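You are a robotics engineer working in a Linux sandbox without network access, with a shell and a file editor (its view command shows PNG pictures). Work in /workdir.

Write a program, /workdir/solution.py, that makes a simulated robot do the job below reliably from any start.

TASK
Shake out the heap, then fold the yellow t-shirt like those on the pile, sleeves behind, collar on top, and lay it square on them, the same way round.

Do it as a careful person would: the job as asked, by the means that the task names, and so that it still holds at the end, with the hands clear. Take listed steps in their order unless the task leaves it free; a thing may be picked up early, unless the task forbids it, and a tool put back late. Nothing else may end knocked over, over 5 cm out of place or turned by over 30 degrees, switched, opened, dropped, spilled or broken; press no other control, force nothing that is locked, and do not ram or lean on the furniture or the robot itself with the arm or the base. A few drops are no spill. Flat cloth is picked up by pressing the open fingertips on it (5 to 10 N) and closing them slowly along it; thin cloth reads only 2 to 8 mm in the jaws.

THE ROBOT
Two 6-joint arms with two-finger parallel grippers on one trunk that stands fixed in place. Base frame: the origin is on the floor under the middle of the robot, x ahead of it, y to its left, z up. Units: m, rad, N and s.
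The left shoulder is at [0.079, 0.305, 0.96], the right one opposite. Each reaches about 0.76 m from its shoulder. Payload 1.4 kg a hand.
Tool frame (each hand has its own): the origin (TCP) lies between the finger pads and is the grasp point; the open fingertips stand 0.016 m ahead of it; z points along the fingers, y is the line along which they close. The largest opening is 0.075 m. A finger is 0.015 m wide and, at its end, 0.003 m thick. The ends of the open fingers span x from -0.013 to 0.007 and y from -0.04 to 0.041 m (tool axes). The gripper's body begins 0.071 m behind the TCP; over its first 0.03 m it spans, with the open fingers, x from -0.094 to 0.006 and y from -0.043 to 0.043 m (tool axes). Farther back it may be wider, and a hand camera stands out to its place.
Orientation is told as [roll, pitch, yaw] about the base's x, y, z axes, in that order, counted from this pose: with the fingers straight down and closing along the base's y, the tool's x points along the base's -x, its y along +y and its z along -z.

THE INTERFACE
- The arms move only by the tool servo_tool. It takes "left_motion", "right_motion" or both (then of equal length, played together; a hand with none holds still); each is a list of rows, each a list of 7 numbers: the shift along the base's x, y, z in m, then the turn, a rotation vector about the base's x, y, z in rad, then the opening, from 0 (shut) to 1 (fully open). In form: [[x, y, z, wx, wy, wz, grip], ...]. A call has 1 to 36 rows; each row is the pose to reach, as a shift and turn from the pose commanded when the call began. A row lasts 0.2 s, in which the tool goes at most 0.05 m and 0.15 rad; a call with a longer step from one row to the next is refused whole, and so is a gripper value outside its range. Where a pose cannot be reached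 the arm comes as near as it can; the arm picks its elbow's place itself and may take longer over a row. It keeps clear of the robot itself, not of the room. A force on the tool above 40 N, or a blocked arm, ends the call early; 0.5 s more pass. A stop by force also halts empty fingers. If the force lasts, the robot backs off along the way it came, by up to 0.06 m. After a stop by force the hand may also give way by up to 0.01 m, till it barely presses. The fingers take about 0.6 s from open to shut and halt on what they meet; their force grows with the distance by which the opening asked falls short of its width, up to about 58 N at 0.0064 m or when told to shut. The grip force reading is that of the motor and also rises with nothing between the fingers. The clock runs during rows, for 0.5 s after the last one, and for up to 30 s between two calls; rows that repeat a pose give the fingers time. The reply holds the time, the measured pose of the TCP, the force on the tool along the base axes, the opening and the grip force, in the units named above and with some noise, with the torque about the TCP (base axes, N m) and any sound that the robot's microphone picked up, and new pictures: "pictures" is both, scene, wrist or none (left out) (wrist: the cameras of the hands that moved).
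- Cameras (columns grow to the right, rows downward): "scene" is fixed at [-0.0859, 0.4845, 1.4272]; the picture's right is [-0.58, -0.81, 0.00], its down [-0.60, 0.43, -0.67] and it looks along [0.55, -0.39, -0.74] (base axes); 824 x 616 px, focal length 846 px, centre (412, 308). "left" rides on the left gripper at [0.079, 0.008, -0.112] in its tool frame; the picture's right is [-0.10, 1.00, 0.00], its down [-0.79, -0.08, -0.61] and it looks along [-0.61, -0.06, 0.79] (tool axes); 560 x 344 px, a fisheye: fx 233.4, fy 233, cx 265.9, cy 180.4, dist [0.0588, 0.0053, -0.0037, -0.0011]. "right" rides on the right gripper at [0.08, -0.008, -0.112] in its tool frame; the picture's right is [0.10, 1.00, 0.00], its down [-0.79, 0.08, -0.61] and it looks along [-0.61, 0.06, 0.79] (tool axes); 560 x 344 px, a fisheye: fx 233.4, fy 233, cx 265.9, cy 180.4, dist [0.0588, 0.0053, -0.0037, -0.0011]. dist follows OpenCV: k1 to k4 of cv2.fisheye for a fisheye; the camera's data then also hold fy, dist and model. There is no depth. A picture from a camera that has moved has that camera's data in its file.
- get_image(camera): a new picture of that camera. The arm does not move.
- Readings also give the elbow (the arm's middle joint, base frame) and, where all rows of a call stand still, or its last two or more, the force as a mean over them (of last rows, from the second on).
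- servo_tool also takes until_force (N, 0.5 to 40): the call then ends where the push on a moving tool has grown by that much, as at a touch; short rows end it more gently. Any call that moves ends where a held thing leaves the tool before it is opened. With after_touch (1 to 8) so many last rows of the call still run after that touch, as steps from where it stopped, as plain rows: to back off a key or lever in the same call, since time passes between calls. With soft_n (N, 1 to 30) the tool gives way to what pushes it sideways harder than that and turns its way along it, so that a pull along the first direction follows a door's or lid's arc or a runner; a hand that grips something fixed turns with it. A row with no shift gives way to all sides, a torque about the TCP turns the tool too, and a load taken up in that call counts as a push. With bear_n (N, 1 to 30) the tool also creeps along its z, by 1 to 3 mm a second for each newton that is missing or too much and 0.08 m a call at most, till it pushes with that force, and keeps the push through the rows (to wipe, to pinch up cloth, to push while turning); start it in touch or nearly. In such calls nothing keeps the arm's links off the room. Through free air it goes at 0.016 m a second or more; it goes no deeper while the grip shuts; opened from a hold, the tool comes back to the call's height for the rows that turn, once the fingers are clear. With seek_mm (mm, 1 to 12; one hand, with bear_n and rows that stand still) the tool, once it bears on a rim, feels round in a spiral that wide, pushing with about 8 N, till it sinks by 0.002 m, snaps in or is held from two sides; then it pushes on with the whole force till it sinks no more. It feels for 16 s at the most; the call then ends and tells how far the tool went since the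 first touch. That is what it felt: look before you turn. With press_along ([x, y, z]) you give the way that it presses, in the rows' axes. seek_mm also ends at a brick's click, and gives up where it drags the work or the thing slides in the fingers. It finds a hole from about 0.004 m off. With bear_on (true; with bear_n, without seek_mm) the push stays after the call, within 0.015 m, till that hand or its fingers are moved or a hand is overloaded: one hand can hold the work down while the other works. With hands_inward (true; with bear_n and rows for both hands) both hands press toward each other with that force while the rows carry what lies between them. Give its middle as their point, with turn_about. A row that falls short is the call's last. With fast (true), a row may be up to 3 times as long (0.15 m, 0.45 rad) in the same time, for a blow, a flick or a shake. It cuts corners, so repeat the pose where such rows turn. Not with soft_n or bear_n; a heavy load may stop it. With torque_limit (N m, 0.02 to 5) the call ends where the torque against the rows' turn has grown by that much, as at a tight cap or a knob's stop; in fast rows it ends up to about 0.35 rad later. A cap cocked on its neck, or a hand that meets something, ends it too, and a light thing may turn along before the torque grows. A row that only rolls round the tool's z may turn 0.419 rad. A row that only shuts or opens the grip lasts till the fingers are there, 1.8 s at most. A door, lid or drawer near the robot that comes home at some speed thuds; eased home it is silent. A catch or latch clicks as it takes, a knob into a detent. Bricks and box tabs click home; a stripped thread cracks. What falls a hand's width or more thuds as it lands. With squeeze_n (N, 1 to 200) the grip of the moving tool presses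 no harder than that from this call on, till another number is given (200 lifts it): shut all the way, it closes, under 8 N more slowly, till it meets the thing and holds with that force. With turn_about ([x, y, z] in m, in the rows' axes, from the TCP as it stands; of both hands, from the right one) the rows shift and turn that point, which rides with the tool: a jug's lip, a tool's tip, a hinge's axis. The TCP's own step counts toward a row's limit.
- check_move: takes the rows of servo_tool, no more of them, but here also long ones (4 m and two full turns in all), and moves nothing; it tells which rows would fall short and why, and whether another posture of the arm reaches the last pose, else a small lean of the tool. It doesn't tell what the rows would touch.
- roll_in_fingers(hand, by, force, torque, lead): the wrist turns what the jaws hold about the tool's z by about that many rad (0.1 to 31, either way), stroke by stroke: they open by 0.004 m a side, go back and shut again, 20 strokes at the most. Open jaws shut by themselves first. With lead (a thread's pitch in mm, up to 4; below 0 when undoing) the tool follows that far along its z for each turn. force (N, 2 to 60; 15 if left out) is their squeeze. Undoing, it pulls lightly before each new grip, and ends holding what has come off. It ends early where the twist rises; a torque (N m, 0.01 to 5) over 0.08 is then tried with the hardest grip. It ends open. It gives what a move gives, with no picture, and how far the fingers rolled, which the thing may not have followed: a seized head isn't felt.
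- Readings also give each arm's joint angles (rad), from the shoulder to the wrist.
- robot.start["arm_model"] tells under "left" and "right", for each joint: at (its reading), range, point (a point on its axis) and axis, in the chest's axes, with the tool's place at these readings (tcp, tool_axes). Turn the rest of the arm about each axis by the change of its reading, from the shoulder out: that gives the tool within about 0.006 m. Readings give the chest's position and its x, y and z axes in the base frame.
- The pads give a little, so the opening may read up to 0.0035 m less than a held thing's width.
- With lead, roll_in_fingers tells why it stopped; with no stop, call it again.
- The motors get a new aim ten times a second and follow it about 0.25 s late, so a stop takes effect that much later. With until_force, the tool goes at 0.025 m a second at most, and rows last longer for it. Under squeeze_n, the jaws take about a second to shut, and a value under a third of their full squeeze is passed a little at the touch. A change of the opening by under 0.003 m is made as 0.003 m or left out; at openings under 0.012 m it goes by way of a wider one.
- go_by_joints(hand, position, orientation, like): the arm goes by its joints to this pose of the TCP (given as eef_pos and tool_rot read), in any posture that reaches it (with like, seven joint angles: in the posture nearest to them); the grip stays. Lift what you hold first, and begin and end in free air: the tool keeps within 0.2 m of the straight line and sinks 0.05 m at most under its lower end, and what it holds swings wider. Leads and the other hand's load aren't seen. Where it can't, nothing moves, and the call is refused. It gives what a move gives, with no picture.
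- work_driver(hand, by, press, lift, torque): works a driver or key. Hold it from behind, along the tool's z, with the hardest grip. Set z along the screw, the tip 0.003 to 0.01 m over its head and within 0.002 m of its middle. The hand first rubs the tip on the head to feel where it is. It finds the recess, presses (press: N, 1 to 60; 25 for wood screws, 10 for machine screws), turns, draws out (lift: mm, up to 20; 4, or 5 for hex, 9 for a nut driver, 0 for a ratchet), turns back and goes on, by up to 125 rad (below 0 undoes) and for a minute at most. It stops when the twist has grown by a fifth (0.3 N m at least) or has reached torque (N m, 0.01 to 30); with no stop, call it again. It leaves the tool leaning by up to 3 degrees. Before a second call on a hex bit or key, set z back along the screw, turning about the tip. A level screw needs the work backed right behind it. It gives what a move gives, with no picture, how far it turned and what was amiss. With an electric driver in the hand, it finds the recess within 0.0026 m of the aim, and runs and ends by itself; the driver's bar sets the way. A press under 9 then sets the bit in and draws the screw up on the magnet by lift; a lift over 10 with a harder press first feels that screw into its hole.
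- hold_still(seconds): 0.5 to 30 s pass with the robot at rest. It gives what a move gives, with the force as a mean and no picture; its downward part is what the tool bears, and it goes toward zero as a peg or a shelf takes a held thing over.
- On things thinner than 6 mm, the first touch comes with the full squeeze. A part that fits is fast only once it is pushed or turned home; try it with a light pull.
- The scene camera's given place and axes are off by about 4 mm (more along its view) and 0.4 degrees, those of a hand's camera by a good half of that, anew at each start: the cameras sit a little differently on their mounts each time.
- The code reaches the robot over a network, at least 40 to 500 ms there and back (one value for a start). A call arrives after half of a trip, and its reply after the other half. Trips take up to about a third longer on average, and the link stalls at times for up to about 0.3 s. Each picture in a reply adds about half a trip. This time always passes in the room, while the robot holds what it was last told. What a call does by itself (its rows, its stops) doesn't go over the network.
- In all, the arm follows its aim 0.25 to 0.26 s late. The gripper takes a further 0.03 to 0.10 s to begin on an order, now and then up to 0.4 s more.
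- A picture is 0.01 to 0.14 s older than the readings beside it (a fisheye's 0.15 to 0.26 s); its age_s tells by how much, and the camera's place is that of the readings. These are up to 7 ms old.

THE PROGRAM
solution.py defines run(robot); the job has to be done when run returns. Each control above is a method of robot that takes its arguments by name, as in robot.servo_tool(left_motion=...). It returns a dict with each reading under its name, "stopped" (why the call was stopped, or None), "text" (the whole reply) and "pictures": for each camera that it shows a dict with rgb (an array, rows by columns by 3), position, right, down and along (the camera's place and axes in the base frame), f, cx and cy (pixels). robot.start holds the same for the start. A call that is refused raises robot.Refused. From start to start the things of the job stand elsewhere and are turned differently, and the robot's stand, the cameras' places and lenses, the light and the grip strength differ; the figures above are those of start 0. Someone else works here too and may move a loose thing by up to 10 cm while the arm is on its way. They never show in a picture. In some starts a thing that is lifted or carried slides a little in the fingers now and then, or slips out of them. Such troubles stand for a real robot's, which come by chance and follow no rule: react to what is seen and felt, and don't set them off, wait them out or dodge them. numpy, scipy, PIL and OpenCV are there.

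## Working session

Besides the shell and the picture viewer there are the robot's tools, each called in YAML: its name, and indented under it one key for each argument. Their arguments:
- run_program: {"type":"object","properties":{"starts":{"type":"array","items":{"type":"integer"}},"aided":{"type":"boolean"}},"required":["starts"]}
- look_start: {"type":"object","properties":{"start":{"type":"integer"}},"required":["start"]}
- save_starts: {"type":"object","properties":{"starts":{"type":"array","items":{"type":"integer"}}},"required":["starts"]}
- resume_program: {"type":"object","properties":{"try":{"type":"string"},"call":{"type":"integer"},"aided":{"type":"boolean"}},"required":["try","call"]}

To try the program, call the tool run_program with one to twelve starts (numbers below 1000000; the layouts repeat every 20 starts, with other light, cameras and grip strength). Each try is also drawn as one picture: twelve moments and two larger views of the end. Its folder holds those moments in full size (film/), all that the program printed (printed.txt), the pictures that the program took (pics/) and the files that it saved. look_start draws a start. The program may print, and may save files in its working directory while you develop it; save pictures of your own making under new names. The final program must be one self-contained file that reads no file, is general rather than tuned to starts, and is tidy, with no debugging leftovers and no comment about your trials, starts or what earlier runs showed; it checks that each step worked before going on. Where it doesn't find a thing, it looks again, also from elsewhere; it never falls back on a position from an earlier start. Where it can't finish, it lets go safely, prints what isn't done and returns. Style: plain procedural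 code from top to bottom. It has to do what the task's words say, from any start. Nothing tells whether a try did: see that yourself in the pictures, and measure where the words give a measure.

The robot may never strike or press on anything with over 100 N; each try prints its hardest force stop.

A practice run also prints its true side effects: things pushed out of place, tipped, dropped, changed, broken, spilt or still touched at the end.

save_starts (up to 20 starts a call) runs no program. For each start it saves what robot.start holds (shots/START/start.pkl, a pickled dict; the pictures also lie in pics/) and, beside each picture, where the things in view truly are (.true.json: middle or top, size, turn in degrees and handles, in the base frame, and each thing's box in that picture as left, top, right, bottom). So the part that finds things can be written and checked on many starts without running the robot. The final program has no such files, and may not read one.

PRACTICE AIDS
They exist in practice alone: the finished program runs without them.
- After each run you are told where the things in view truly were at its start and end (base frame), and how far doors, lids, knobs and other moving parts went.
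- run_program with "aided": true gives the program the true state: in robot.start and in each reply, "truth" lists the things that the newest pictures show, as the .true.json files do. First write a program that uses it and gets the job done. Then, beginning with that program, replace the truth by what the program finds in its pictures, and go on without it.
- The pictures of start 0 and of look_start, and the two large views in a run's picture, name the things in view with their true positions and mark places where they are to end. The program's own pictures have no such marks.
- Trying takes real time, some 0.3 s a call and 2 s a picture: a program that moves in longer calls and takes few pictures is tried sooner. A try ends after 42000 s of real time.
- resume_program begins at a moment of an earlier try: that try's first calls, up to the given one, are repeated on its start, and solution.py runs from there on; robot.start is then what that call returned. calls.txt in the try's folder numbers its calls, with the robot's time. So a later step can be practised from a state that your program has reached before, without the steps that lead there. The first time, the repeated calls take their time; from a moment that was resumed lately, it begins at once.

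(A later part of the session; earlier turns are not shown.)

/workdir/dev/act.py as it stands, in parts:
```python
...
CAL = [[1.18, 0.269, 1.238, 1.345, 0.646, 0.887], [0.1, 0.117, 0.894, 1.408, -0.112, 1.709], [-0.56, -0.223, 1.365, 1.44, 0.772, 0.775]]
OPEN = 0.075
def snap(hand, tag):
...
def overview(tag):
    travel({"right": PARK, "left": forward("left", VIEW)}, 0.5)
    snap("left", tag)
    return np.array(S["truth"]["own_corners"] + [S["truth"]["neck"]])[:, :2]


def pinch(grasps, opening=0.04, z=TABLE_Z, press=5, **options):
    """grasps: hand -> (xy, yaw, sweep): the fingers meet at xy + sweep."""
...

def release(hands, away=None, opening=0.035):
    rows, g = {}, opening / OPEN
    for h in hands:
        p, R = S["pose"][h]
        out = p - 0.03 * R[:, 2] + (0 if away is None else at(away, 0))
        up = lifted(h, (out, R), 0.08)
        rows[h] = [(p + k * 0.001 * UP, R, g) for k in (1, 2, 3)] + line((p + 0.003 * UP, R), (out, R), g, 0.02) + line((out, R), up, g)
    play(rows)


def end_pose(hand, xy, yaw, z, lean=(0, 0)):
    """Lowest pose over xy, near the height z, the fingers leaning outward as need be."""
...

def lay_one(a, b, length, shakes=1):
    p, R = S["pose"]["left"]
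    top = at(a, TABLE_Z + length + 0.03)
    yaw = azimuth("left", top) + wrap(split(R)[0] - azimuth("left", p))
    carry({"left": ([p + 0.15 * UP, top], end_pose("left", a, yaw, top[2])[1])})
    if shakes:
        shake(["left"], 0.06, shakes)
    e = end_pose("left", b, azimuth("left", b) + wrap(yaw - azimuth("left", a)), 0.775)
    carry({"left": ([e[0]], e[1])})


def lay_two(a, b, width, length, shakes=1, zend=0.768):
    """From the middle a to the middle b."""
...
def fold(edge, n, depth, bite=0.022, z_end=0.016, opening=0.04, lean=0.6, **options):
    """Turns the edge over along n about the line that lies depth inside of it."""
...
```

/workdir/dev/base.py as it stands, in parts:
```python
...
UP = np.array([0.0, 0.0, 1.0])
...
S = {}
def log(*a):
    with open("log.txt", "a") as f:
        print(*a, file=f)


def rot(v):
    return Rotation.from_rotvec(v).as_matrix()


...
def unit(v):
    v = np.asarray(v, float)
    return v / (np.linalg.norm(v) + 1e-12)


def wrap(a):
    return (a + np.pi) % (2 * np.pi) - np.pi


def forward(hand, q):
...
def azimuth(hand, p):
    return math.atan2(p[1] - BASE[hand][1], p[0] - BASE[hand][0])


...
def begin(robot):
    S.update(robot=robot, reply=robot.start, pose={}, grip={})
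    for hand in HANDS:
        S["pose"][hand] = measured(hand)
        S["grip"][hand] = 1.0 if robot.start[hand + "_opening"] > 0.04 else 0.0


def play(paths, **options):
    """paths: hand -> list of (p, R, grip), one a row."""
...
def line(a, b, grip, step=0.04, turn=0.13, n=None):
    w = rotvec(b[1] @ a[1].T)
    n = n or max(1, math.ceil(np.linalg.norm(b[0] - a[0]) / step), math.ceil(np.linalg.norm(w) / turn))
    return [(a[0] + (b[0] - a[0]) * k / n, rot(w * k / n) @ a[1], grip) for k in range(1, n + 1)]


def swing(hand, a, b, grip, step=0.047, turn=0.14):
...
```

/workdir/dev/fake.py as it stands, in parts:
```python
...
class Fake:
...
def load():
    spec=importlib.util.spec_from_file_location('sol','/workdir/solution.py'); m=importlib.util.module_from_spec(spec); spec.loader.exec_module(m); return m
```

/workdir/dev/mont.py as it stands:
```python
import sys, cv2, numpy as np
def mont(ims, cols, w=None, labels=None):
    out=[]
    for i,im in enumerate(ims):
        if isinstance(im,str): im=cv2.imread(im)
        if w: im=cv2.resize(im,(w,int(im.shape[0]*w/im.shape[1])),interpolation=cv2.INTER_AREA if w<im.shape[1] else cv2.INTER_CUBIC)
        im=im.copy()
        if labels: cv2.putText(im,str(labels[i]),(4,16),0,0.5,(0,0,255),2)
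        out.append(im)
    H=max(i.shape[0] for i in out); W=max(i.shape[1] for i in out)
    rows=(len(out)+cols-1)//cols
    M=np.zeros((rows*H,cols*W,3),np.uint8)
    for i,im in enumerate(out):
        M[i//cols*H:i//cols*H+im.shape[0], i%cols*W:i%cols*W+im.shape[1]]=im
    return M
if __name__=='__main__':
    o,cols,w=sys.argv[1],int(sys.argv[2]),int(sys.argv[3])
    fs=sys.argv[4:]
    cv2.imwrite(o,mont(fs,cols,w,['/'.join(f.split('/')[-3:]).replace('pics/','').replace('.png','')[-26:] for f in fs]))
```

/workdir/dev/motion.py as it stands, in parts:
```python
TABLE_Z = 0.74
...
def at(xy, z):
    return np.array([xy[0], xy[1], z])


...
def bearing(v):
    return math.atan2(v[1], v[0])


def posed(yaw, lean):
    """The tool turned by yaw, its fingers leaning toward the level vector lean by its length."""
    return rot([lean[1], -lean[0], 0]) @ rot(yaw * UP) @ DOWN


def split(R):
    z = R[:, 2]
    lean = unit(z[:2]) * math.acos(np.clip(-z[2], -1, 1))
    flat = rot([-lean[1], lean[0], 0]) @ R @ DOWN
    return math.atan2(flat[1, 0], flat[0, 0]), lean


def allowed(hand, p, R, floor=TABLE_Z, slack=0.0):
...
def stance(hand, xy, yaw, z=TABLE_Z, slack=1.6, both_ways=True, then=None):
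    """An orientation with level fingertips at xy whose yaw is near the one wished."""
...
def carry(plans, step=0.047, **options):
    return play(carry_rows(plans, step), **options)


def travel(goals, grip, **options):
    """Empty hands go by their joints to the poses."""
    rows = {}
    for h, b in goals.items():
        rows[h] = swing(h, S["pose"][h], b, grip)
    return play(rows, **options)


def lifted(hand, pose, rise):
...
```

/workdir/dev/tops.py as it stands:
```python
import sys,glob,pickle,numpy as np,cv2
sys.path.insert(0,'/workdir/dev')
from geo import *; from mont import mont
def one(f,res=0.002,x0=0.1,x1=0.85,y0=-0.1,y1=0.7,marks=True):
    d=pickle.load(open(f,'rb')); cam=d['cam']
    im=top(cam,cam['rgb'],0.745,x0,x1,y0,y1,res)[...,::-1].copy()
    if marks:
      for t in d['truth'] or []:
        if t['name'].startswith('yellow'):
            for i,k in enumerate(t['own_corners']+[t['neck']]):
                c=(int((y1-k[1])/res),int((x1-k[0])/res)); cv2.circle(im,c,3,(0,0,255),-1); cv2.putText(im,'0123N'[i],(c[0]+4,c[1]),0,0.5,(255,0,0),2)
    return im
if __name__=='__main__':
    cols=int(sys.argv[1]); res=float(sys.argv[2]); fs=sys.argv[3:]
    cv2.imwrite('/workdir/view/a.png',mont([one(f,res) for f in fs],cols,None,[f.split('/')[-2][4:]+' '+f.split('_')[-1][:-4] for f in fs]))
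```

```bash
cd /workdir; cut -c1-230 runs/008_start10/log.txt; cat > dev/raw.py <<'E'
import sys,pickle,cv2
sys.path.insert(0,'/workdir/dev')
from mont import mont
cols,w=int(sys.argv[1]),int(sys.argv[2]); fs=sys.argv[3:]; ims=[]
for f in fs:
    d=pickle.load(open(f,'rb')); im=d['cam']['rgb'][...,::-1]
    ims.append(im if d['hand']=='scene' else im[::-1,::-1])
cv2.imwrite('/workdir/view/a.png',mont(ims,cols,w,[f.split('/')[-2][4:]+' '+f.split('/')[-1][5:-4] for f in fs]))
E
python3 dev/raw.py 3 520 runs/008_start10/shot*
```

```text
PINCH {'right': (array([0.315, 0.215]), 1.1, array([ 0.018, -0.009])), 'left': (array([0.455, 0.43 ]), 0.9, array([ 0.018, -0.009]))} {'right': (1.1000000000000014, array([0.159, 0.312])), 'left': (0.9000000000000017, array([0., 0
  t=152.8 (6.9s real) right to [0.311 0.208 0.797] err [-0.001  0.001  0.001] [0.001 0.005 0.005] F [-5.1, -7.8, 1.1] open 0.0399 0.1   
  t=152.8 (6.9s real) left to [0.453 0.428 0.796] err [-0.001  0.001  0.003] [0.001 0.002 0.011] F [0.2, 0.4, 1.4] open 0.0399 0.1   
SNAP hover right [[0.614, 0.008, 0.767], [0.774, 0.239, 0.762], [0.532, 0.384, 0.741], [0.294, 0.096, 0.75]] [0.353, 0.346, 0.742] 0.9 0.769
SNAP hover left [[0.614, 0.008, 0.767], [0.774, 0.239, 0.762], [0.532, 0.384, 0.741], [0.294, 0.096, 0.75]] [0.353, 0.346, 0.742] 0.9 0.769
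  t=160.5 (96.4s real) right to [0.328 0.196 0.766] err [ 0.001  0.007 -0.002] [ 0.012 -0.001 -0.004] F [0.7, 6.6, 9.0] open 0.0042 8.0   
  t=160.5 (96.4s real) left to [0.471 0.419 0.765] err [-0.004 -0.001 -0.008] [-0.007  0.017 -0.008] F [2.2, 3.4, 8.1] open 0.0034 6.5   
SNAP shut right [[0.615, 0.008, 0.767], [0.774, 0.241, 0.763], [0.531, 0.385, 0.741], [0.295, 0.101, 0.751]] [0.358, 0.344, 0.742] 0.88 0.768
SNAP shut left [[0.615, 0.008, 0.767], [0.774, 0.241, 0.763], [0.531, 0.385, 0.741], [0.295, 0.101, 0.751]] [0.358, 0.344, 0.742] 0.88 0.768
  t=163.7 (33.9s real) left to [0.274 0.448 1.14 ] err [ 0.003  0.001 -0.004] [ 0.012 -0.003  0.008] F [-0.2, -1.8, -4.0] open 0.0027 59.5   
  t=163.7 (33.9s real) right to [0.206 0.192 1.14 ] err [ 0.001 -0.002 -0.01 ] [-0.014  0.003 -0.003] F [0.2, 4.8, 2.9] open 0.0042 7.2   
  t=165.2 (14.6s real) left to [0.277 0.449 1.136] err [-0.001 -0.002  0.   ] [-0.    -0.001 -0.003] F [1.1, -0.5, 2.1] open 0.0027 60.3   
  t=165.2 (14.6s real) right to [0.207 0.19  1.13 ] err [-0.002 -0.003  0.002] [ 0.003 -0.001  0.002] F [-1.9, -9.9, -8.6] open 0.0042 7.1   
SNAP hang left [[0.202, 0.182, 0.744], [0.32, 0.456, 0.754], [0.244, 0.52, 1.06], [0.25, 0.153, 1.036]] [0.209, 0.34, 1.105] 0.17 1.14
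SNAP hang right [[0.199, 0.181, 0.744], [0.326, 0.452, 0.755], [0.249, 0.523, 1.059], [0.246, 0.147, 1.036]] [0.209, 0.34, 1.105] 0.17 1.14
SNAP hang scene [[0.203, 0.181, 0.744], [0.326, 0.448, 0.755], [0.249, 0.524, 1.059], [0.247, 0.149, 1.036]] [0.209, 0.34, 1.105] 0.17 1.14
  t=169.3 (36.5s real) left to [0.674 0.343 0.768] err [-0.003  0.002 -0.007] [-0.004  0.023 -0.006] F [12.7, 1.6, -3.4] open 0.0027 59.7   
  t=169.3 (36.5s real) right to [0.606 0.087 0.768] err [0.005 0.002 0.007] [ 0.001 -0.013 -0.008] F [1.1, 1.0, 1.5] open 0.0042 7.4   
  t=171.4 (21.3s real) left to [0.673 0.336 0.868] err [0.004 0.001 0.   ] [-0.001 -0.027  0.009] F [1.2, 0.4, -3.6] open 0.0353 0.0   
  t=171.4 (21.3s real) right to [0.615 0.065 0.876] err [-0.002 -0.001 -0.009] [-0.01   0.004  0.004] F [13.0, 7.0, -0.4] open 0.035 0.0   
  t=174.4 (5.9s real) right to [ 0.5  -0.14  0.97] err [ 0.    -0.     0.001] [ 0.006 -0.003  0.005] F [6.2, 3.5, 1.0] open 0.038 0.1   
  t=174.4 (5.9s real) left to [0.407 0.204 1.251] err [0.004 0.001 0.008] [ 0.009 -0.015  0.002] F [3.6, 0.1, 5.0] open 0.0384 0.1   
SNAP laid left [[0.274, 0.152, 0.742], [0.352, 0.459, 0.742], [0.677, 0.45, 0.754], [0.558, 0.085, 0.741]] [0.632, 0.238, 0.749] 0.85 0.789
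```

View /workdir/view/a.png

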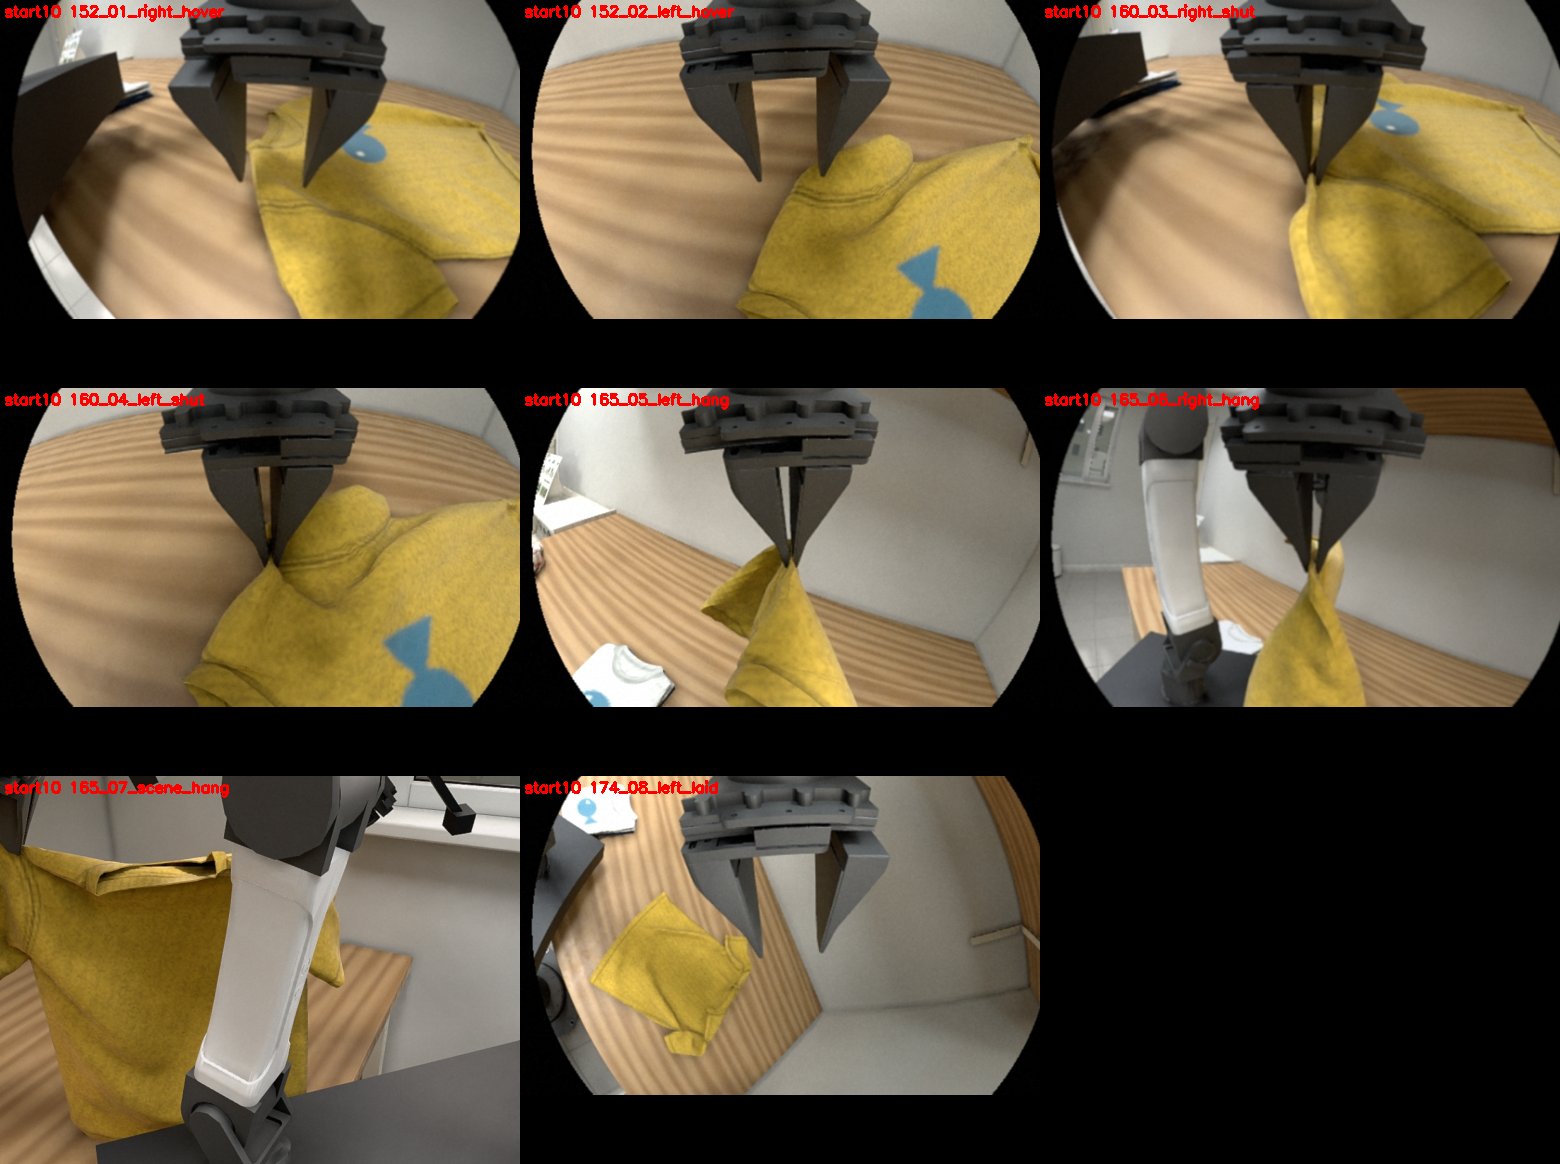

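```bash
cd /workdir; python3 dev/tops.py 1 0.0008 runs/008_start10/*laid.pkl
```

```text
(no output)
```

View /workdir/view/a.png

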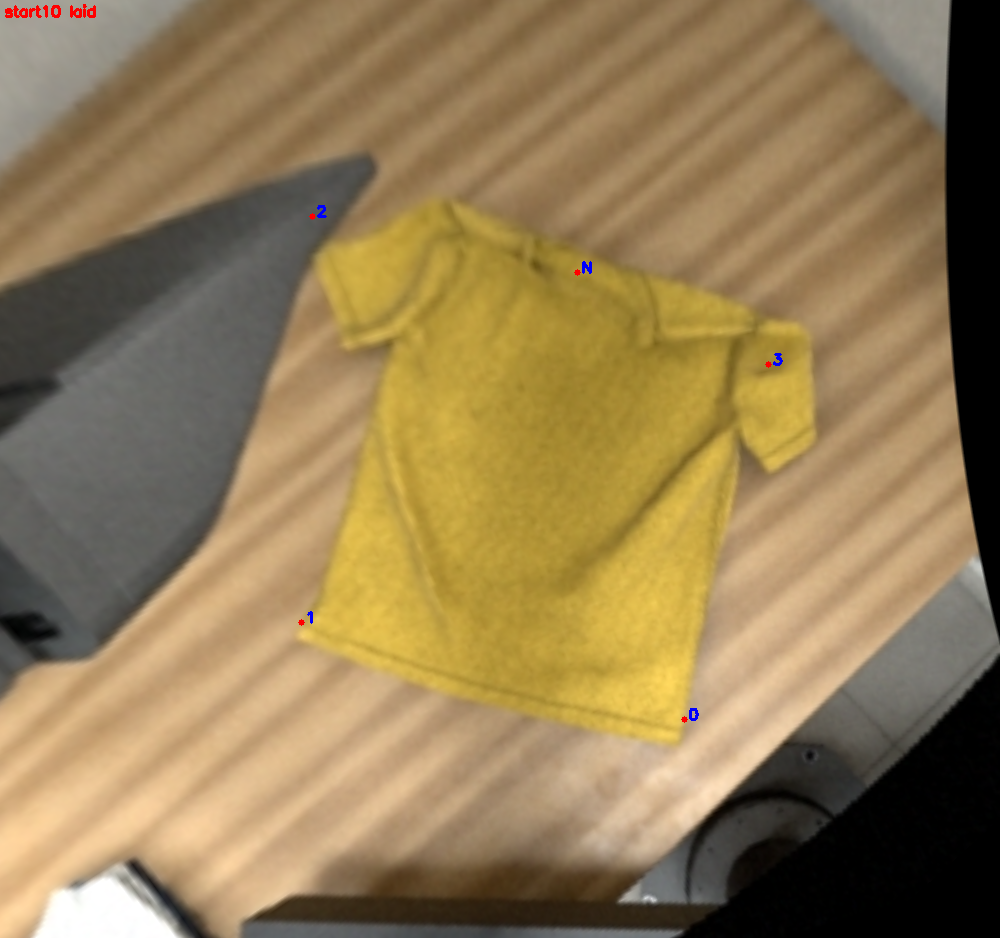

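```bash
cd /workdir; cat > dev/e6.py <<'E'


def frame():
    K = np.array(S["truth"]["own_corners"] + [S["truth"]["neck"]])[:, :2]
    return K


def transfer(edge, n, d, target, top):
    """edge: middle of the fold edge, n: from it toward the collar, d: the same on the pile."""
    opening = 0.07
    yaw = bearing(n) - np.pi / 2
    pose = stance("left", edge + 0.015 * n, yaw, slack=0.3, both_ways=False)
    g = opening / OPEN
    top_pose = lifted("left", pose, 0.1)
    play({"left": swing("left", S["pose"]["left"], top_pose, g) + line(top_pose, (pose[0] + 0.05 * UP, pose[1]), g, 0.03)})
    snap("left", "hover")
    p, R = pose
    near = p + 0.014 * UP
    play({"left": line(S["pose"]["left"], (near, R), g, n=2) + [(near, R, g)] * 5 + [(near + at(0.015 * n, 0) * min(1, f + 0.33), R, g * (1 - f)) for f in (0.33, 0.67, 1)]}, bear_n=6)
    snap("left", "shut")
    p, R = S["pose"]["left"]
    up = end_pose("left", p[:2] + 0.12 * n, yaw, TABLE_Z + 0.29)
    carry({"left": ([up[0]], up[1])})
    snap("scene", "hang")
    snap("right", "hang")
    start = target + 0.25 * d
    yaw = bearing(d) + np.pi / 2
    e = end_pose("left", start, yaw, top + 0.25)
    play({"left": swing("left", S["pose"]["left"], e, 0)})
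    snap("scene", "hang2")
    snap("left", "hang2")
    e = end_pose("left", target + 0.01 * d, yaw, top + 0.03, 0.5 * d)
    carry({"left": ([e[0]], e[1])}, step=0.03)
    snap("left", "down")
    release(["left"], -0.02 * d, 0.045)
    travel({"left": forward("left", np.array(CAL[0]))}, 0.3)
    snap("left", "pile")
    snap("scene", "pile")


def run(robot):
    begin(robot)
    t0 = time.time()
    try:
        snap("left", "begin")
        K = frame()
        c = unit(K[1] - K[0])
        a = np.array([c[1], -c[0]])
        pinch({"right": (K[0] + 0.02 * c + 0.002 * a, bearing(c), 0.02 * a), "left": (K[1] - 0.02 * c + 0.002 * a, bearing(c), 0.02 * a)}, squeeze_n=25)
        lay_two(np.array([0.68, 0.165]), np.array([0.27, 0.315]), 0.275, 0.41)
        overview("laid")
        K = frame()
        hem = (K[0] + K[1]) / 2
        a = unit(K[4] - hem)
        c = np.array([-a[1], a[0]])
        for sleeve, corner, s in ((2, 1, 1), (3, 0, -1)):
            K = frame()
            u = s * (K[sleeve] - hem) @ c
            fold(K[sleeve] - 0.008 * a, -s * c, u - 0.1, z_end=0.018, squeeze_n=200)
            overview("sleeve%d" % sleeve)
            K = frame()
            u = s * (K[corner] - hem) @ c
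            fold(K[corner] + 0.02 * a, -s * c, u / 2 + 0.003, z_end=0.014)
            overview("corner%d" % corner)
        fold(hem, a, 0.2, bite=0.03, z_end=0.025, opening=0.05, lean=0.0)
        overview("half")
        pile = S["pile"]
        log(pile)
        yaw = math.radians(-40)
        d = np.array([-math.sin(yaw), math.cos(yaw)])
        transfer(hem + 0.205 * a, a, d, np.array([0.048, 0.572]) - 0.1 * d, 0.782)
    except Exception as e:
        import traceback
        log(traceback.format_exc())
        print(repr(e))
    print(round(time.time() - t0))
E
sed -i 's/travel({"right": PARK, "left": forward("left", VIEW)}, 0.5)/travel({"right": PARK, "left": forward("left", VIEW)}, 0.2)/' dev/act.py
cat dev/base.py dev/motion.py dev/act.py dev/e6.py > solution.py
cat > /tmp/dry/d5.py <<'E'
import sys; sys.path.insert(0,'/workdir/dev')
import fake, numpy as np
m=fake.load()
K=[[0.274,0.152],[0.352,0.459],[0.65,0.45],[0.53,0.0]]
K2=[[0.2,0.18],[0.305,0.47],[0.63,0.43],[0.47,0.0]]
f=fake.Fake(m,10,lambda s:[dict(name='white'),dict(name='yellow t',own_corners=[[*k,0.75] for k in (K if s.r['t']<10 else K2)],neck=[0.64,0.185,0.75])])
m.begin(f); m.travel({'right':m.PARK,'left':m.forward('left',m.VIEW)},0); f.start=dict(f.r)
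m.run(f); print(f.r['t'])
E
cd /tmp/dry; rm -f log.txt *.pkl; python3 d5.py; grep -v SNAP log.txt | sed 's/err.*//' | cut -c1-250; tail -3 /workdir/runs/008_start10/calls.txt
```

```text
OUT right [0.193 0.191 0.854] [ 1.455  1.34   0.24   1.474 -0.527  0.211]
OUT left [0.547 0.266 0.796] [ 0.086  1.462  0.24   1.503 -0.586  0.452]
OUT left [0.602 0.195 0.797] [-0.111  1.422  0.24   1.36  -0.009 -1.335]
OUT left [0.605 0.194 0.811] [-0.113  1.398  0.24   1.384 -0.009 -1.337]
0
128.2
  t=3.7 (0.0s real) right to [ 0.5  -0.14  0.97] 
  t=3.7 (0.0s real) left to [0.407 0.204 1.251] 
PINCH {'right': (array([0.281, 0.171]), 1.3219891984525658, array([ 0.019, -0.005])), 'left': (array([0.349, 0.439]), 1.3219891984525658, array([ 0.019, -0.005]))} {'right': (1.3219891984525671, array([0.037, 0.145])), 'left': (1.3219891984525673, ar
  t=7.0 (0.0s real) right to [0.28  0.166 0.797] 
  t=7.0 (0.0s real) left to [0.348 0.436 0.796] 
  t=9.5 (0.0s real) right to [0.299 0.159 0.766] 
  t=9.5 (0.0s real) left to [0.368 0.431 0.765] 
  t=12.8 (0.0s real) left to [0.727 0.294 1.17 ] 
  t=12.8 (0.0s real) right to [0.633 0.036 1.17 ] 
  t=14.3 (0.0s real) left to [0.727 0.294 1.17 ] 
  t=14.3 (0.0s real) right to [0.633 0.036 1.17 ] 
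  t=17.6 (0.0s real) left to [0.317 0.444 0.768] 
  t=17.6 (0.0s real) right to [0.223 0.186 0.828] 
  t=19.7 (0.0s real) left to [0.29  0.454 0.874] 
  t=19.7 (0.0s real) right to [0.193 0.191 0.934] 
  t=22.8 (0.0s real) right to [ 0.5  -0.14  0.97] 
  t=22.8 (0.0s real) left to [0.407 0.204 1.251] 
PINCH {'left': (array([0.622, 0.431]), -0.34669739328486493, array([-0.007, -0.019]))} {'left': (-0.3466973932848638, array([ 0.376, -0.136]))}
  t=27.1 (0.0s real) left to [0.613 0.434 0.797] 
  t=29.6 (0.0s real) left to [0.603 0.416 0.766] 
  t=32.3 (0.0s real) left to [0.529 0.21  0.77 ] 
  t=34.4 (0.0s real) left to [0.52  0.185 0.875] 
  t=38.9 (0.0s real) right to [ 0.5  -0.14  0.97] 
  t=38.9 (0.0s real) left to [0.407 0.204 1.251] 
PINCH {'left': (array([0.323, 0.461]), -0.34669739328486493, array([-0.007, -0.019]))} {'left': (-0.3466973932848635, array([ 0., -0.]))}
  t=43.6 (0.0s real) left to [0.32  0.462 0.796] 
  t=46.1 (0.0s real) left to [0.314 0.444 0.765] 
  t=48.0 (0.0s real) left to [0.271 0.326 0.767] 
  t=50.1 (0.0s real) left to [0.262 0.3   0.872] 
  t=54.6 (0.0s real) right to [ 0.5  -0.14  0.97] 
  t=54.6 (0.0s real) left to [0.407 0.204 1.251] 
PINCH {'left': (array([0.463, 0.005]), 2.794895260304928, array([0.007, 0.019]))} {'left': (-0.3466973932848625, array([ 0.047, -0.017]))}
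  t=58.9 (0.0s real) left to [0.46  0.006 0.796] 
  t=61.4 (0.0s real) left to [0.466 0.025 0.765] 
  t=64.3 (0.0s real) left to [0.544 0.24  0.771] 
  t=66.4 (0.0s real) left to [0.547 0.266 0.876] 
  t=70.3 (0.0s real) right to [ 0.5  -0.14  0.97] 
  t=70.3 (0.0s real) left to [0.407 0.204 1.251] 
PINCH {'left': (array([0.219, 0.175]), 2.794895260304928, array([0.007, 0.019]))} {'left': (-0.3466973932848634, array([-0.141,  0.051]))}
  t=74.8 (0.0s real) left to [0.219 0.175 0.798] 
  t=77.3 (0.0s real) left to [0.227 0.194 0.767] 
  t=79.2 (0.0s real) left to [0.269 0.311 0.767] 
  t=81.3 (0.0s real) left to [0.279 0.337 0.872] 
  t=85.8 (0.0s real) right to [ 0.5  -0.14  0.97] 
  t=85.8 (0.0s real) left to [0.407 0.204 1.251] 
PINCH {'left': (array([0.257, 0.323]), 1.2240989335100316, array([ 0.024, -0.008]))} {'left': (1.2240989335100332, array([0., 0.]))}
  t=89.1 (0.0s real) left to [0.256 0.32  0.796] 
  t=91.6 (0.0s real) left to [0.28  0.312 0.765] 
  t=95.5 (0.0s real) left to [0.599 0.196 0.781] 
  t=97.6 (0.0s real) left to [0.605 0.194 0.891] 
  t=100.3 (0.0s real) right to [ 0.5  -0.14  0.97] 
  t=100.3 (0.0s real) left to [0.407 0.204 1.251] 
{'name': 'white'}
  t=106.8 (0.0s real) left to [0.46  0.253 0.806] 
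  t=109.5 (0.0s real) left to [0.475 0.248 0.77 ] 
  t=111.6 (0.0s real) left to [0.587 0.207 1.03 ] 
  t=118.7 (0.0s real) left to [0.144 0.687 1.032] 
  t=121.6 (0.0s real) left to [-0.01   0.503  0.812] 
  t=123.7 (0.0s real) left to [-0.035  0.484  0.919] 
  t=128.2 (0.0s real) left to [0.078 0.679 1.104] 
98 171.4 s servo_tool
99 174.4 s servo_tool
100 174.6 s get_image
```

```bash
cd /workdir; python3 - <<'E'
s=open('dev/base.py').read()
s=s.replace("""    return Rotation.from_rotvec(v).as_matrix()
""","""    return cv2.Rodrigues(np.asarray(v, float))[0]
""")
open('dev/base.py','w').write(s)
s=open('dev/act.py').read()
a=s.index("def release("); b=s.index("def lay_one(")
s=s[:a]+'''LEANS = sorted(([x, y] for x in np.arange(-2, 2, 0.08) for y in np.arange(-2, 2, 0.08)), key=np.linalg.norm)


def end_pose(hand, xy, yaw, z, lean=(0, 0)):
    """A pose over xy at the height z, or else just above it, whose lean is the nearest to the one wished."""
    az = azimuth(hand, xy)
    yaw = az + float(np.clip(wrap(yaw - az), -1.8, 1.8))
    for dz in np.arange(0, 0.2, 0.015):
        for e in LEANS[:1400]:
            R = posed(yaw, np.add(lean, e))
            if allowed(hand, at(xy, z + dz), R, slack=0.01):
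                return at(xy, z + dz), R
    raise ValueError((hand, xy))


def release(hands, away=(0, 0), opening=0.035):
    rows, g = {}, opening / OPEN
    for h in hands:
        p, R = S["pose"][h]
        yaw, lean = split(R)
        q = p - 0.025 * R[:, 2] + at(away, 0)
        out = end_pose(h, q[:2], yaw, q[2], lean)
        up = end_pose(h, q[:2], yaw, q[2] + 0.08, split(out[1])[1])
        rows[h] = [(p + k * 0.001 * UP, R, g) for k in (1, 2, 3)] + line((p + 0.003 * UP, R), out, g, 0.02) + line(out, up, g)
    play(rows)


'''+s[b:]
open('dev/act.py','w').write(s)
E
cat dev/base.py dev/motion.py dev/act.py dev/e6.py > solution.py; cd /tmp/dry; rm -f log.txt *.pkl; time python3 d5.py; grep -v SNAP log.txt | sed 's/err.*//' | cut -c1-250 | sed -n '12,16p'; grep unreach log.txt
```

```text
0
128.0
  t=17.6 (0.0s real) left to [0.317 0.444 0.768] 
  t=17.6 (0.0s real) right to [0.223 0.186 0.768] 
  t=19.7 (0.0s real) left to [0.292 0.453 0.87 ] 
  t=19.7 (0.0s real) right to [0.205 0.189 0.873] 
  t=22.8 (0.0s real) right to [ 0.5  -0.14  0.97] 
real	0m0.831s
user	0m0.839s
sys	0m0.069s
```

resume_program:
  try: "008_start10"
  call: 99
  aided: true

```text
start 10: the program ran to its end; ended at 318 s after 82 calls; force stops 0; side effects: none; picture: runs/009_start10/film.png
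truly, at the start (base frame, m): yellow t-shirt middle [0.326, 0.348, 0.767], its own corners (two of the hem, then the upper outer ends) [[0.378, 0.322, 0.742], [0.368, 0.405, 0.742], [0.347, 0.444, 0.741], [0.355, 0.261, 0.741]], the middle of its top edge [0.234, 0.397, 0.749], 20% lying open; folded white t-shirt middle [0.048, 0.572, 0.771], turned -40.0 degrees; folded blue t-shirt middle [0.05, 0.586, 0.75], turned -42.0 degrees
truly, at the end (base frame, m): yellow t-shirt middle [0.033, 0.601, 0.798], its own corners (two of the hem, then the upper outer ends) [[-0.005, 0.672, 0.778], [0.144, 0.597, 0.805], [0.161, 0.652, 0.755], [0.032, 0.719, 0.764]], the middle of its top edge [0.055, 0.632, 0.783], 28% lying open; folded white t-shirt middle [0.048, 0.572, 0.771], turned -40.0 degrees
1152
```

```bash
cd /workdir; cut -c1-230 runs/009_start10/log.txt | grep -v "SNAP hover\|SNAP shut"; python3 dev/tops.py 3 0.0015 $(ls runs/009_start10/shot* | grep "laid\|sleeve\|corner\|half")
```

```text
SNAP begin left [[0.274, 0.152, 0.742], [0.352, 0.459, 0.742], [0.677, 0.45, 0.754], [0.558, 0.085, 0.741]] [0.632, 0.238, 0.749] 0.85 0.789
PINCH {'right': (array([0.281, 0.171]), 1.3219891984525658, array([ 0.019, -0.005])), 'left': (array([0.349, 0.439]), 1.3219891984525658, array([ 0.019, -0.005]))} {'right': (1.3219891984525671, array([0.037, 0.145])), 'left': (1.
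  t=178.2 (5.5s real) right to [0.28  0.166 0.797] err [-0.001 -0.001  0.003] [ 0.001 -0.002 -0.009] F [-1.9, -1.6, 2.0] open 0.041 0.1   
  t=178.2 (5.5s real) left to [0.348 0.436 0.796] err [-0.004 -0.002 -0.001] [0.    0.009 0.004] F [0.4, 0.0, 1.8] open 0.0384 0.1   
  t=183.1 (43.1s real) right to [0.299 0.159 0.766] err [ 0.002  0.001 -0.003] [-0.001 -0.011  0.   ] F [2.0, 7.1, 8.9] open 0.0027 26.6   
  t=183.1 (43.1s real) left to [0.368 0.431 0.765] err [ 0.    -0.001 -0.008] [-0.019 -0.002 -0.001] F [-2.3, -0.3, 7.3] open 0.0019 25.5   
  t=187.1 (37.3s real) left to [0.727 0.294 1.17 ] err [-0.003  0.001 -0.015] [0.003 0.039 0.015] F [12.3, 0.3, 3.9] open 0.0019 24.7   
  t=187.1 (37.3s real) right to [0.633 0.036 1.17 ] err [-0.001  0.001 -0.006] [-0.005  0.018  0.002] F [-11.0, -6.7, -5.7] open 0.0023 25.1   
  t=188.6 (15.1s real) left to [0.725 0.295 1.155] err [0.002 0.    0.   ] [0.    0.002 0.001] F [11.5, -0.4, 3.8] open 0.0019 25.3   
  t=188.6 (15.1s real) right to [0.632 0.036 1.164] err [-0.001 -0.003 -0.001] [ 0.004 -0.002  0.002] F [-11.4, -6.8, -7.4] open 0.0023 24.7   
SNAP hang left [[0.646, 0.034, 1.15], [0.725, 0.309, 1.197], [0.745, 0.34, 0.847], [0.635, 0.066, 0.824]] [0.714, 0.201, 0.771] 0.17 1.199
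SNAP hang right [[0.646, 0.034, 1.149], [0.726, 0.309, 1.186], [0.721, 0.351, 0.835], [0.627, 0.056, 0.824]] [0.701, 0.189, 0.764] 0.16 1.188
SNAP hang scene [[0.646, 0.034, 1.149], [0.727, 0.309, 1.175], [0.709, 0.347, 0.824], [0.622, 0.043, 0.824]] [0.692, 0.175, 0.758] 0.16 1.177
  t=192.9 (37.3s real) left to [0.317 0.444 0.768] err [0.    0.002 0.009] [ 0.005 -0.042  0.014] F [-2.9, -3.2, 0.5] open 0.0019 25.1   
  t=192.9 (37.3s real) right to [0.223 0.186 0.768] err [0.    0.002 0.002] [ 0.    -0.013  0.01 ] F [2.2, 9.1, -3.4] open 0.0023 24.6   
  t=194.5 (14.7s real) left to [0.291 0.455 0.879] err [ 0.022 -0.009 -0.095] [-0.007  0.002  0.002] F [-2.2, -1.2, 1.4] open 0.035 0.1 stopped in row 5 (right hand): the arm was blocked (arm near the robot's body); the commanded 
  t=194.5 (14.7s real) right to [0.205 0.191 0.875] err [ 0.014 -0.002 -0.099] [-0.148 -0.058 -0.014] F [-2.5, -8.3, 0.9] open 0.0353 0.0 stopped in row 5 (right hand): the arm was blocked (arm near the robot's body); the commande
  t=198.0 (8.5s real) right to [ 0.5  -0.14  0.97] err [ 0.001 -0.001 -0.002] [-0.007 -0.    -0.005] F [6.6, 2.2, 0.7] open 0.0152 0.1   
  t=198.0 (8.5s real) left to [0.407 0.204 1.251] err [ 0.001  0.001 -0.001] [ 0.003  0.001 -0.006] F [-3.4, 0.5, -5.8] open 0.0148 0.2   
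SNAP laid left [[0.216, 0.175, 0.742], [0.32, 0.479, 0.752], [0.618, 0.407, 0.741], [0.523, 0.088, 0.741]] [0.662, 0.19, 0.742] 0.94 0.768
PINCH {'left': (array([0.61 , 0.408]), -0.3346383927414287, array([-0.007, -0.019]))} {'left': (-0.33463839274142726, array([ 0.331, -0.115]))}
  t=202.6 (7.0s real) left to [0.602 0.41  0.797] err [-0.001 -0.     0.001] [-0.002 -0.006  0.009] F [4.8, 0.2, 0.9] open 0.0399 0.0   
  t=205.9 (29.4s real) left to [0.592 0.393 0.766] err [ 0.01   0.002 -0.011] [ 0.009 -0.014 -0.002] F [-8.8, -0.3, 7.3] open 0.0027 44.8   
  t=208.3 (24.6s real) left to [0.555 0.256 0.77 ] err [-0.004 -0.005 -0.003] [-0.018  0.009  0.009] F [-1.4, 1.0, 2.2] open 0.0023 44.2   
SNAP over left [[0.215, 0.18, 0.742], [0.316, 0.46, 0.753], [0.562, 0.257, 0.748], [0.523, 0.088, 0.741]] [0.662, 0.191, 0.742] 0.82 0.765
SNAP over scene [[0.215, 0.18, 0.742], [0.316, 0.46, 0.753], [0.562, 0.257, 0.747], [0.523, 0.088, 0.741]] [0.662, 0.191, 0.742] 0.82 0.766
  t=210.9 (20.7s real) left to [0.543 0.229 0.868] err [-0.001  0.002 -0.008] [0.003 0.006 0.01 ] F [0.7, 0.6, -2.4] open 0.0353 0.1   
  t=215.3 (10.1s real) right to [ 0.5  -0.14  0.97] err [ 0.    -0.     0.001] [ 0.002  0.001 -0.002] F [-2.7, -0.8, -1.4] open 0.0152 0.1   
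  t=215.3 (10.1s real) left to [0.407 0.204 1.251] err [ 0.002 -0.     0.004] [ 0.015 -0.001 -0.001] F [3.5, -1.1, 5.2] open 0.0156 0.0   
SNAP sleeve2 left [[0.215, 0.18, 0.742], [0.317, 0.462, 0.752], [0.562, 0.251, 0.755], [0.523, 0.088, 0.741]] [0.662, 0.19, 0.742] 0.83 0.765
PINCH {'left': (array([0.335, 0.454]), -0.3346383927414287, array([-0.007, -0.019]))} {'left': (-0.3346383927414271, array([ 0., -0.]))}
  t=220.1 (8.5s real) left to [0.332 0.455 0.796] err [-0.001 -0.     0.001] [ 0.004 -0.001  0.01 ] F [-1.1, -0.4, 2.1] open 0.0403 0.0   
  t=227.6 (97.1s real) left to [0.326 0.436 0.765] err [ 0.002  0.008 -0.009] [ 0.037 -0.    -0.017] F [1.7, 1.9, 8.4] open 0.0038 7.7   
  t=229.7 (39.2s real) left to [0.29  0.335 0.767] err [-0.001 -0.007 -0.002] [-0.047  0.002  0.001] F [0.7, 0.2, 3.1] open 0.0038 7.2   
SNAP over left [[0.21, 0.188, 0.742], [0.273, 0.329, 0.763], [0.562, 0.252, 0.756], [0.52, 0.089, 0.741]] [0.661, 0.19, 0.742] 0.72 0.774
SNAP over scene [[0.21, 0.188, 0.742], [0.273, 0.329, 0.763], [0.562, 0.252, 0.756], [0.52, 0.089, 0.741]] [0.661, 0.19, 0.742] 0.72 0.774
  t=232.3 (18.0s real) left to [0.281 0.306 0.867] err [-0.003  0.002 -0.001] [ 0.014 -0.004  0.007] F [-1.0, 0.8, -2.4] open 0.035 0.1   
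  t=236.8 (5.1s real) right to [ 0.5  -0.14  0.97] err [-0.001 -0.    -0.001] [0.001 0.003 0.002] F [6.0, 3.1, 1.4] open 0.0152 0.0   
  t=236.8 (5.1s real) left to [0.407 0.204 1.251] err [ 0.003 -0.002 -0.002] [ 0.009 -0.003  0.001] F [-3.2, -0.9, -6.2] open 0.0148 0.0   
SNAP corner1 left [[0.21, 0.187, 0.742], [0.282, 0.318, 0.757], [0.562, 0.252, 0.755], [0.52, 0.089, 0.741]] [0.661, 0.19, 0.742] 0.74 0.769
PINCH {'left': (array([0.513, 0.094]), 2.8069542608483644, array([0.007, 0.019]))} {'left': (-0.33463839274142704, array([ 0.047, -0.016]))}
  t=241.3 (4.6s real) left to [0.51  0.095 0.796] err [-0.002  0.001  0.005] [-0.001  0.008  0.006] F [-0.4, 0.3, 2.2] open 0.0399 0.1   
  t=244.8 (35.5s real) left to [0.516 0.114 0.765] err [-0.004 -0.006 -0.007] [-0.025  0.014  0.007] F [5.1, -3.3, 7.9] open 0.0046 60.3   
  t=246.6 (23.6s real) left to [0.528 0.154 0.771] err [ 0.004  0.006 -0.006] [ 0.038 -0.019  0.005] F [-9.3, 1.1, 2.9] open 0.0046 59.6   
SNAP over left [[0.224, 0.171, 0.742], [0.285, 0.311, 0.757], [0.564, 0.249, 0.755], [0.547, 0.144, 0.749]] [0.666, 0.19, 0.742] 0.63 0.788
SNAP over scene [[0.224, 0.171, 0.742], [0.285, 0.311, 0.757], [0.564, 0.249, 0.755], [0.547, 0.144, 0.749]] [0.666, 0.19, 0.742] 0.63 0.788
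  t=249.1 (21.3s real) left to [0.536 0.183 0.866] err [-0.    -0.001 -0.003] [-0.015  0.003 -0.011] F [9.3, 0.6, -1.8] open 0.0353 0.1   
  t=253.3 (5.3s real) right to [ 0.5  -0.14  0.97] err [0.    0.    0.001] [ 0.003 -0.003  0.003] F [-1.4, -0.7, -1.3] open 0.0152 0.0   
  t=253.3 (5.3s real) left to [0.407 0.204 1.251] err [0.001 0.    0.003] [ 0.002  0.005 -0.   ] F [3.1, -0.2, 5.6] open 0.0156 0.0   
SNAP sleeve3 left [[0.226, 0.171, 0.742], [0.285, 0.311, 0.757], [0.564, 0.249, 0.755], [0.547, 0.146, 0.744]] [0.665, 0.19, 0.742] 0.64 0.781
PINCH {'left': (array([0.246, 0.166]), 2.8069542608483644, array([0.007, 0.019]))} {'left': (-0.3346383927414265, array([-0.094,  0.033]))}
  t=258.0 (4.7s real) left to [0.244 0.167 0.797] err [-0.    -0.001  0.002] [0.    0.001 0.008] F [-0.3, 0.5, 3.3] open 0.0403 0.0   
  t=261.1 (21.1s real) left to [0.252 0.185 0.766] err [-0.003 -0.001 -0.007] [-0.009  0.011  0.001] F [-1.1, -0.1, 9.6] open 0.0015 59.8   
  t=263.3 (20.9s real) left to [0.292 0.309 0.767] err [ 0.004  0.001 -0.001] [ 0.012 -0.017  0.005] F [-3.1, -1.3, 3.7] open 0.0015 59.7   
SNAP over left [[0.277, 0.31, 0.746], [0.286, 0.319, 0.744], [0.564, 0.249, 0.755], [0.533, 0.136, 0.742]] [0.664, 0.189, 0.742] 0.55 0.773
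SNAP over scene [[0.277, 0.309, 0.746], [0.286, 0.319, 0.744], [0.564, 0.249, 0.755], [0.533, 0.136, 0.742]] [0.664, 0.189, 0.742] 0.55 0.773
  t=265.8 (22.3s real) left to [0.303 0.333 0.867] err [-0.001 -0.001 -0.002] [-0.003  0.001  0.005] F [0.8, 0.4, -2.6] open 0.0353 0.1   
  t=270.1 (6.1s real) right to [ 0.5  -0.14  0.97] err [ 0.    -0.001  0.001] [ 0.001 -0.002  0.001] F [2.6, 1.2, 1.5] open 0.0152 0.1   
  t=270.1 (6.1s real) left to [0.407 0.204 1.251] err [ 0.001  0.001 -0.   ] [ 0.001 -0.003 -0.013] F [-1.5, 1.2, -4.3] open 0.0156 0.2   
SNAP corner0 left [[0.287, 0.329, 0.761], [0.29, 0.335, 0.749], [0.564, 0.249, 0.755], [0.533, 0.136, 0.742]] [0.664, 0.189, 0.742] 0.56 0.774
PINCH {'left': (array([0.273, 0.325]), 1.2361579340534679, array([ 0.024, -0.008]))} {'left': (1.2361579340534692, array([0., 0.]))}
  t=273.6 (5.0s real) left to [0.272 0.323 0.796] err [ 0.001 -0.001  0.002] [ 0.003 -0.006  0.008] F [1.6, -0.3, 2.2] open 0.0505 0.1   
  t=276.8 (29.0s real) left to [0.295 0.314 0.765] err [-0.002 -0.001 -0.006] [-0.016  0.011 -0.01 ] F [-0.9, 1.0, 7.9] open 0.0042 56.6   
  t=280.9 (61.1s real) left to [0.614 0.202 0.781] err [-0.005  0.003 -0.001] [0.022 0.014 0.006] F [-4.4, 0.3, 2.1] open 0.0042 56.5   
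SNAP over left [[0.63, 0.205, 0.798], [0.633, 0.211, 0.792], [0.567, 0.245, 0.753], [0.532, 0.135, 0.742]] [0.664, 0.188, 0.742] 0.33 0.822
SNAP over scene [[0.625, 0.206, 0.791], [0.627, 0.212, 0.785], [0.567, 0.245, 0.753], [0.532, 0.135, 0.742]] [0.664, 0.188, 0.742] 0.33 0.815
  t=283.5 (30.9s real) left to [0.615 0.205 0.885] err [ 0.012 -0.002 -0.   ] [-0.01  -0.033 -0.001] F [-11.3, 0.2, -1.9] open 0.0353 0.1   
  t=286.4 (4.3s real) right to [ 0.5  -0.14  0.97] err [-0.  0.  0.] [-0.004 -0.001  0.003] F [-4.2, -2.9, -2.6] open 0.0152 0.0   
  t=286.4 (4.3s real) left to [0.407 0.204 1.251] err [-0.003  0.002 -0.   ] [-0.007  0.007  0.   ] F [2.6, 0.1, 3.8] open 0.0152 0.0   
SNAP half left [[0.665, 0.184, 0.749], [0.66, 0.211, 0.749], [0.566, 0.245, 0.754], [0.532, 0.135, 0.742]] [0.664, 0.188, 0.742] 0.33 0.791
{'name': 'folded white t-shirt', 'centre': [0.048, 0.572, 0.771], 'size': [0.189, 0.229, 0.021], 'yaw': -40.0, 'tilt': 0, 'foot_top_z': [0.761, 0.782]}
  t=293.1 (11.0s real) left to [0.477 0.258 0.806] err [-0.002 -0.002  0.001] [-0.007 -0.007  0.004] F [0.1, 0.9, 2.1] open 0.0699 0.0   
  t=297.1 (55.5s real) left to [0.491 0.253 0.77 ] err [ 0.007  0.001 -0.016] [ 0.008 -0.021 -0.008] F [-4.7, 1.7, 8.1] open 0.0042 60.1   
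  t=299.4 (40.1s real) left to [0.611 0.214 1.03 ] err [-0.01  -0.    -0.007] [-0.008  0.035 -0.006] F [-5.4, 2.2, -1.4] open 0.0042 60.3   
SNAP hang scene [[0.618, 0.152, 0.842], [0.638, 0.257, 0.812], [0.56, 0.275, 0.778], [0.496, 0.161, 0.849]] [0.662, 0.176, 0.848] 0.15 1.04
SNAP hang right [[0.61, 0.16, 0.839], [0.639, 0.278, 0.814], [0.569, 0.289, 0.777], [0.506, 0.194, 0.836]] [0.642, 0.184, 0.84] 0.15 1.04
  t=307.1 (117.8s real) left to [0.144 0.687 1.032] err [ 0.001 -0.001 -0.001] [-0.012  0.006 -0.011] F [0.2, 0.8, -0.1] open 0.0042 60.2   
SNAP hang2 scene [[0.074, 0.727, 0.848], [0.174, 0.644, 0.806], [0.187, 0.712, 0.773], [0.133, 0.799, 0.846]] [0.08, 0.7, 0.846] 0.14 1.052
SNAP hang2 left [[0.077, 0.734, 0.848], [0.17, 0.643, 0.806], [0.195, 0.702, 0.774], [0.156, 0.794, 0.848]] [0.082, 0.703, 0.845] 0.14 1.051
  t=310.4 (45.1s real) left to [-0.01   0.503  0.812] err [0.001 0.001 0.002] [-0.004 -0.005  0.01 ] F [0.0, 1.0, 3.5] open 0.0042 60.2   
SNAP down left [[-0.006, 0.669, 0.779], [0.142, 0.593, 0.806], [0.162, 0.654, 0.761], [0.034, 0.715, 0.775]] [0.055, 0.632, 0.783] 0.27 0.842
  t=312.8 (26.4s real) left to [-0.027  0.483  0.917] err [ 0.001 -0.001 -0.001] [-0.003 -0.004  0.008] F [-0.1, 1.8, -3.0] open 0.0452 0.2   
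  t=317.0 (6.2s real) left to [0.078 0.679 1.104] err [-0.001 -0.002  0.   ] [-0.    -0.008  0.003] F [-3.0, -5.0, -4.1] open 0.0224 0.1   
SNAP pile left [[-0.005, 0.672, 0.778], [0.144, 0.597, 0.805], [0.161, 0.652, 0.755], [0.032, 0.719, 0.764]] [0.055, 0.632, 0.783] 0.28 0.84
SNAP pile scene [[-0.005, 0.672, 0.778], [0.144, 0.597, 0.805], [0.161, 0.652, 0.755], [0.032, 0.719, 0.764]] [0.055, 0.632, 0.783] 0.28 0.84
```

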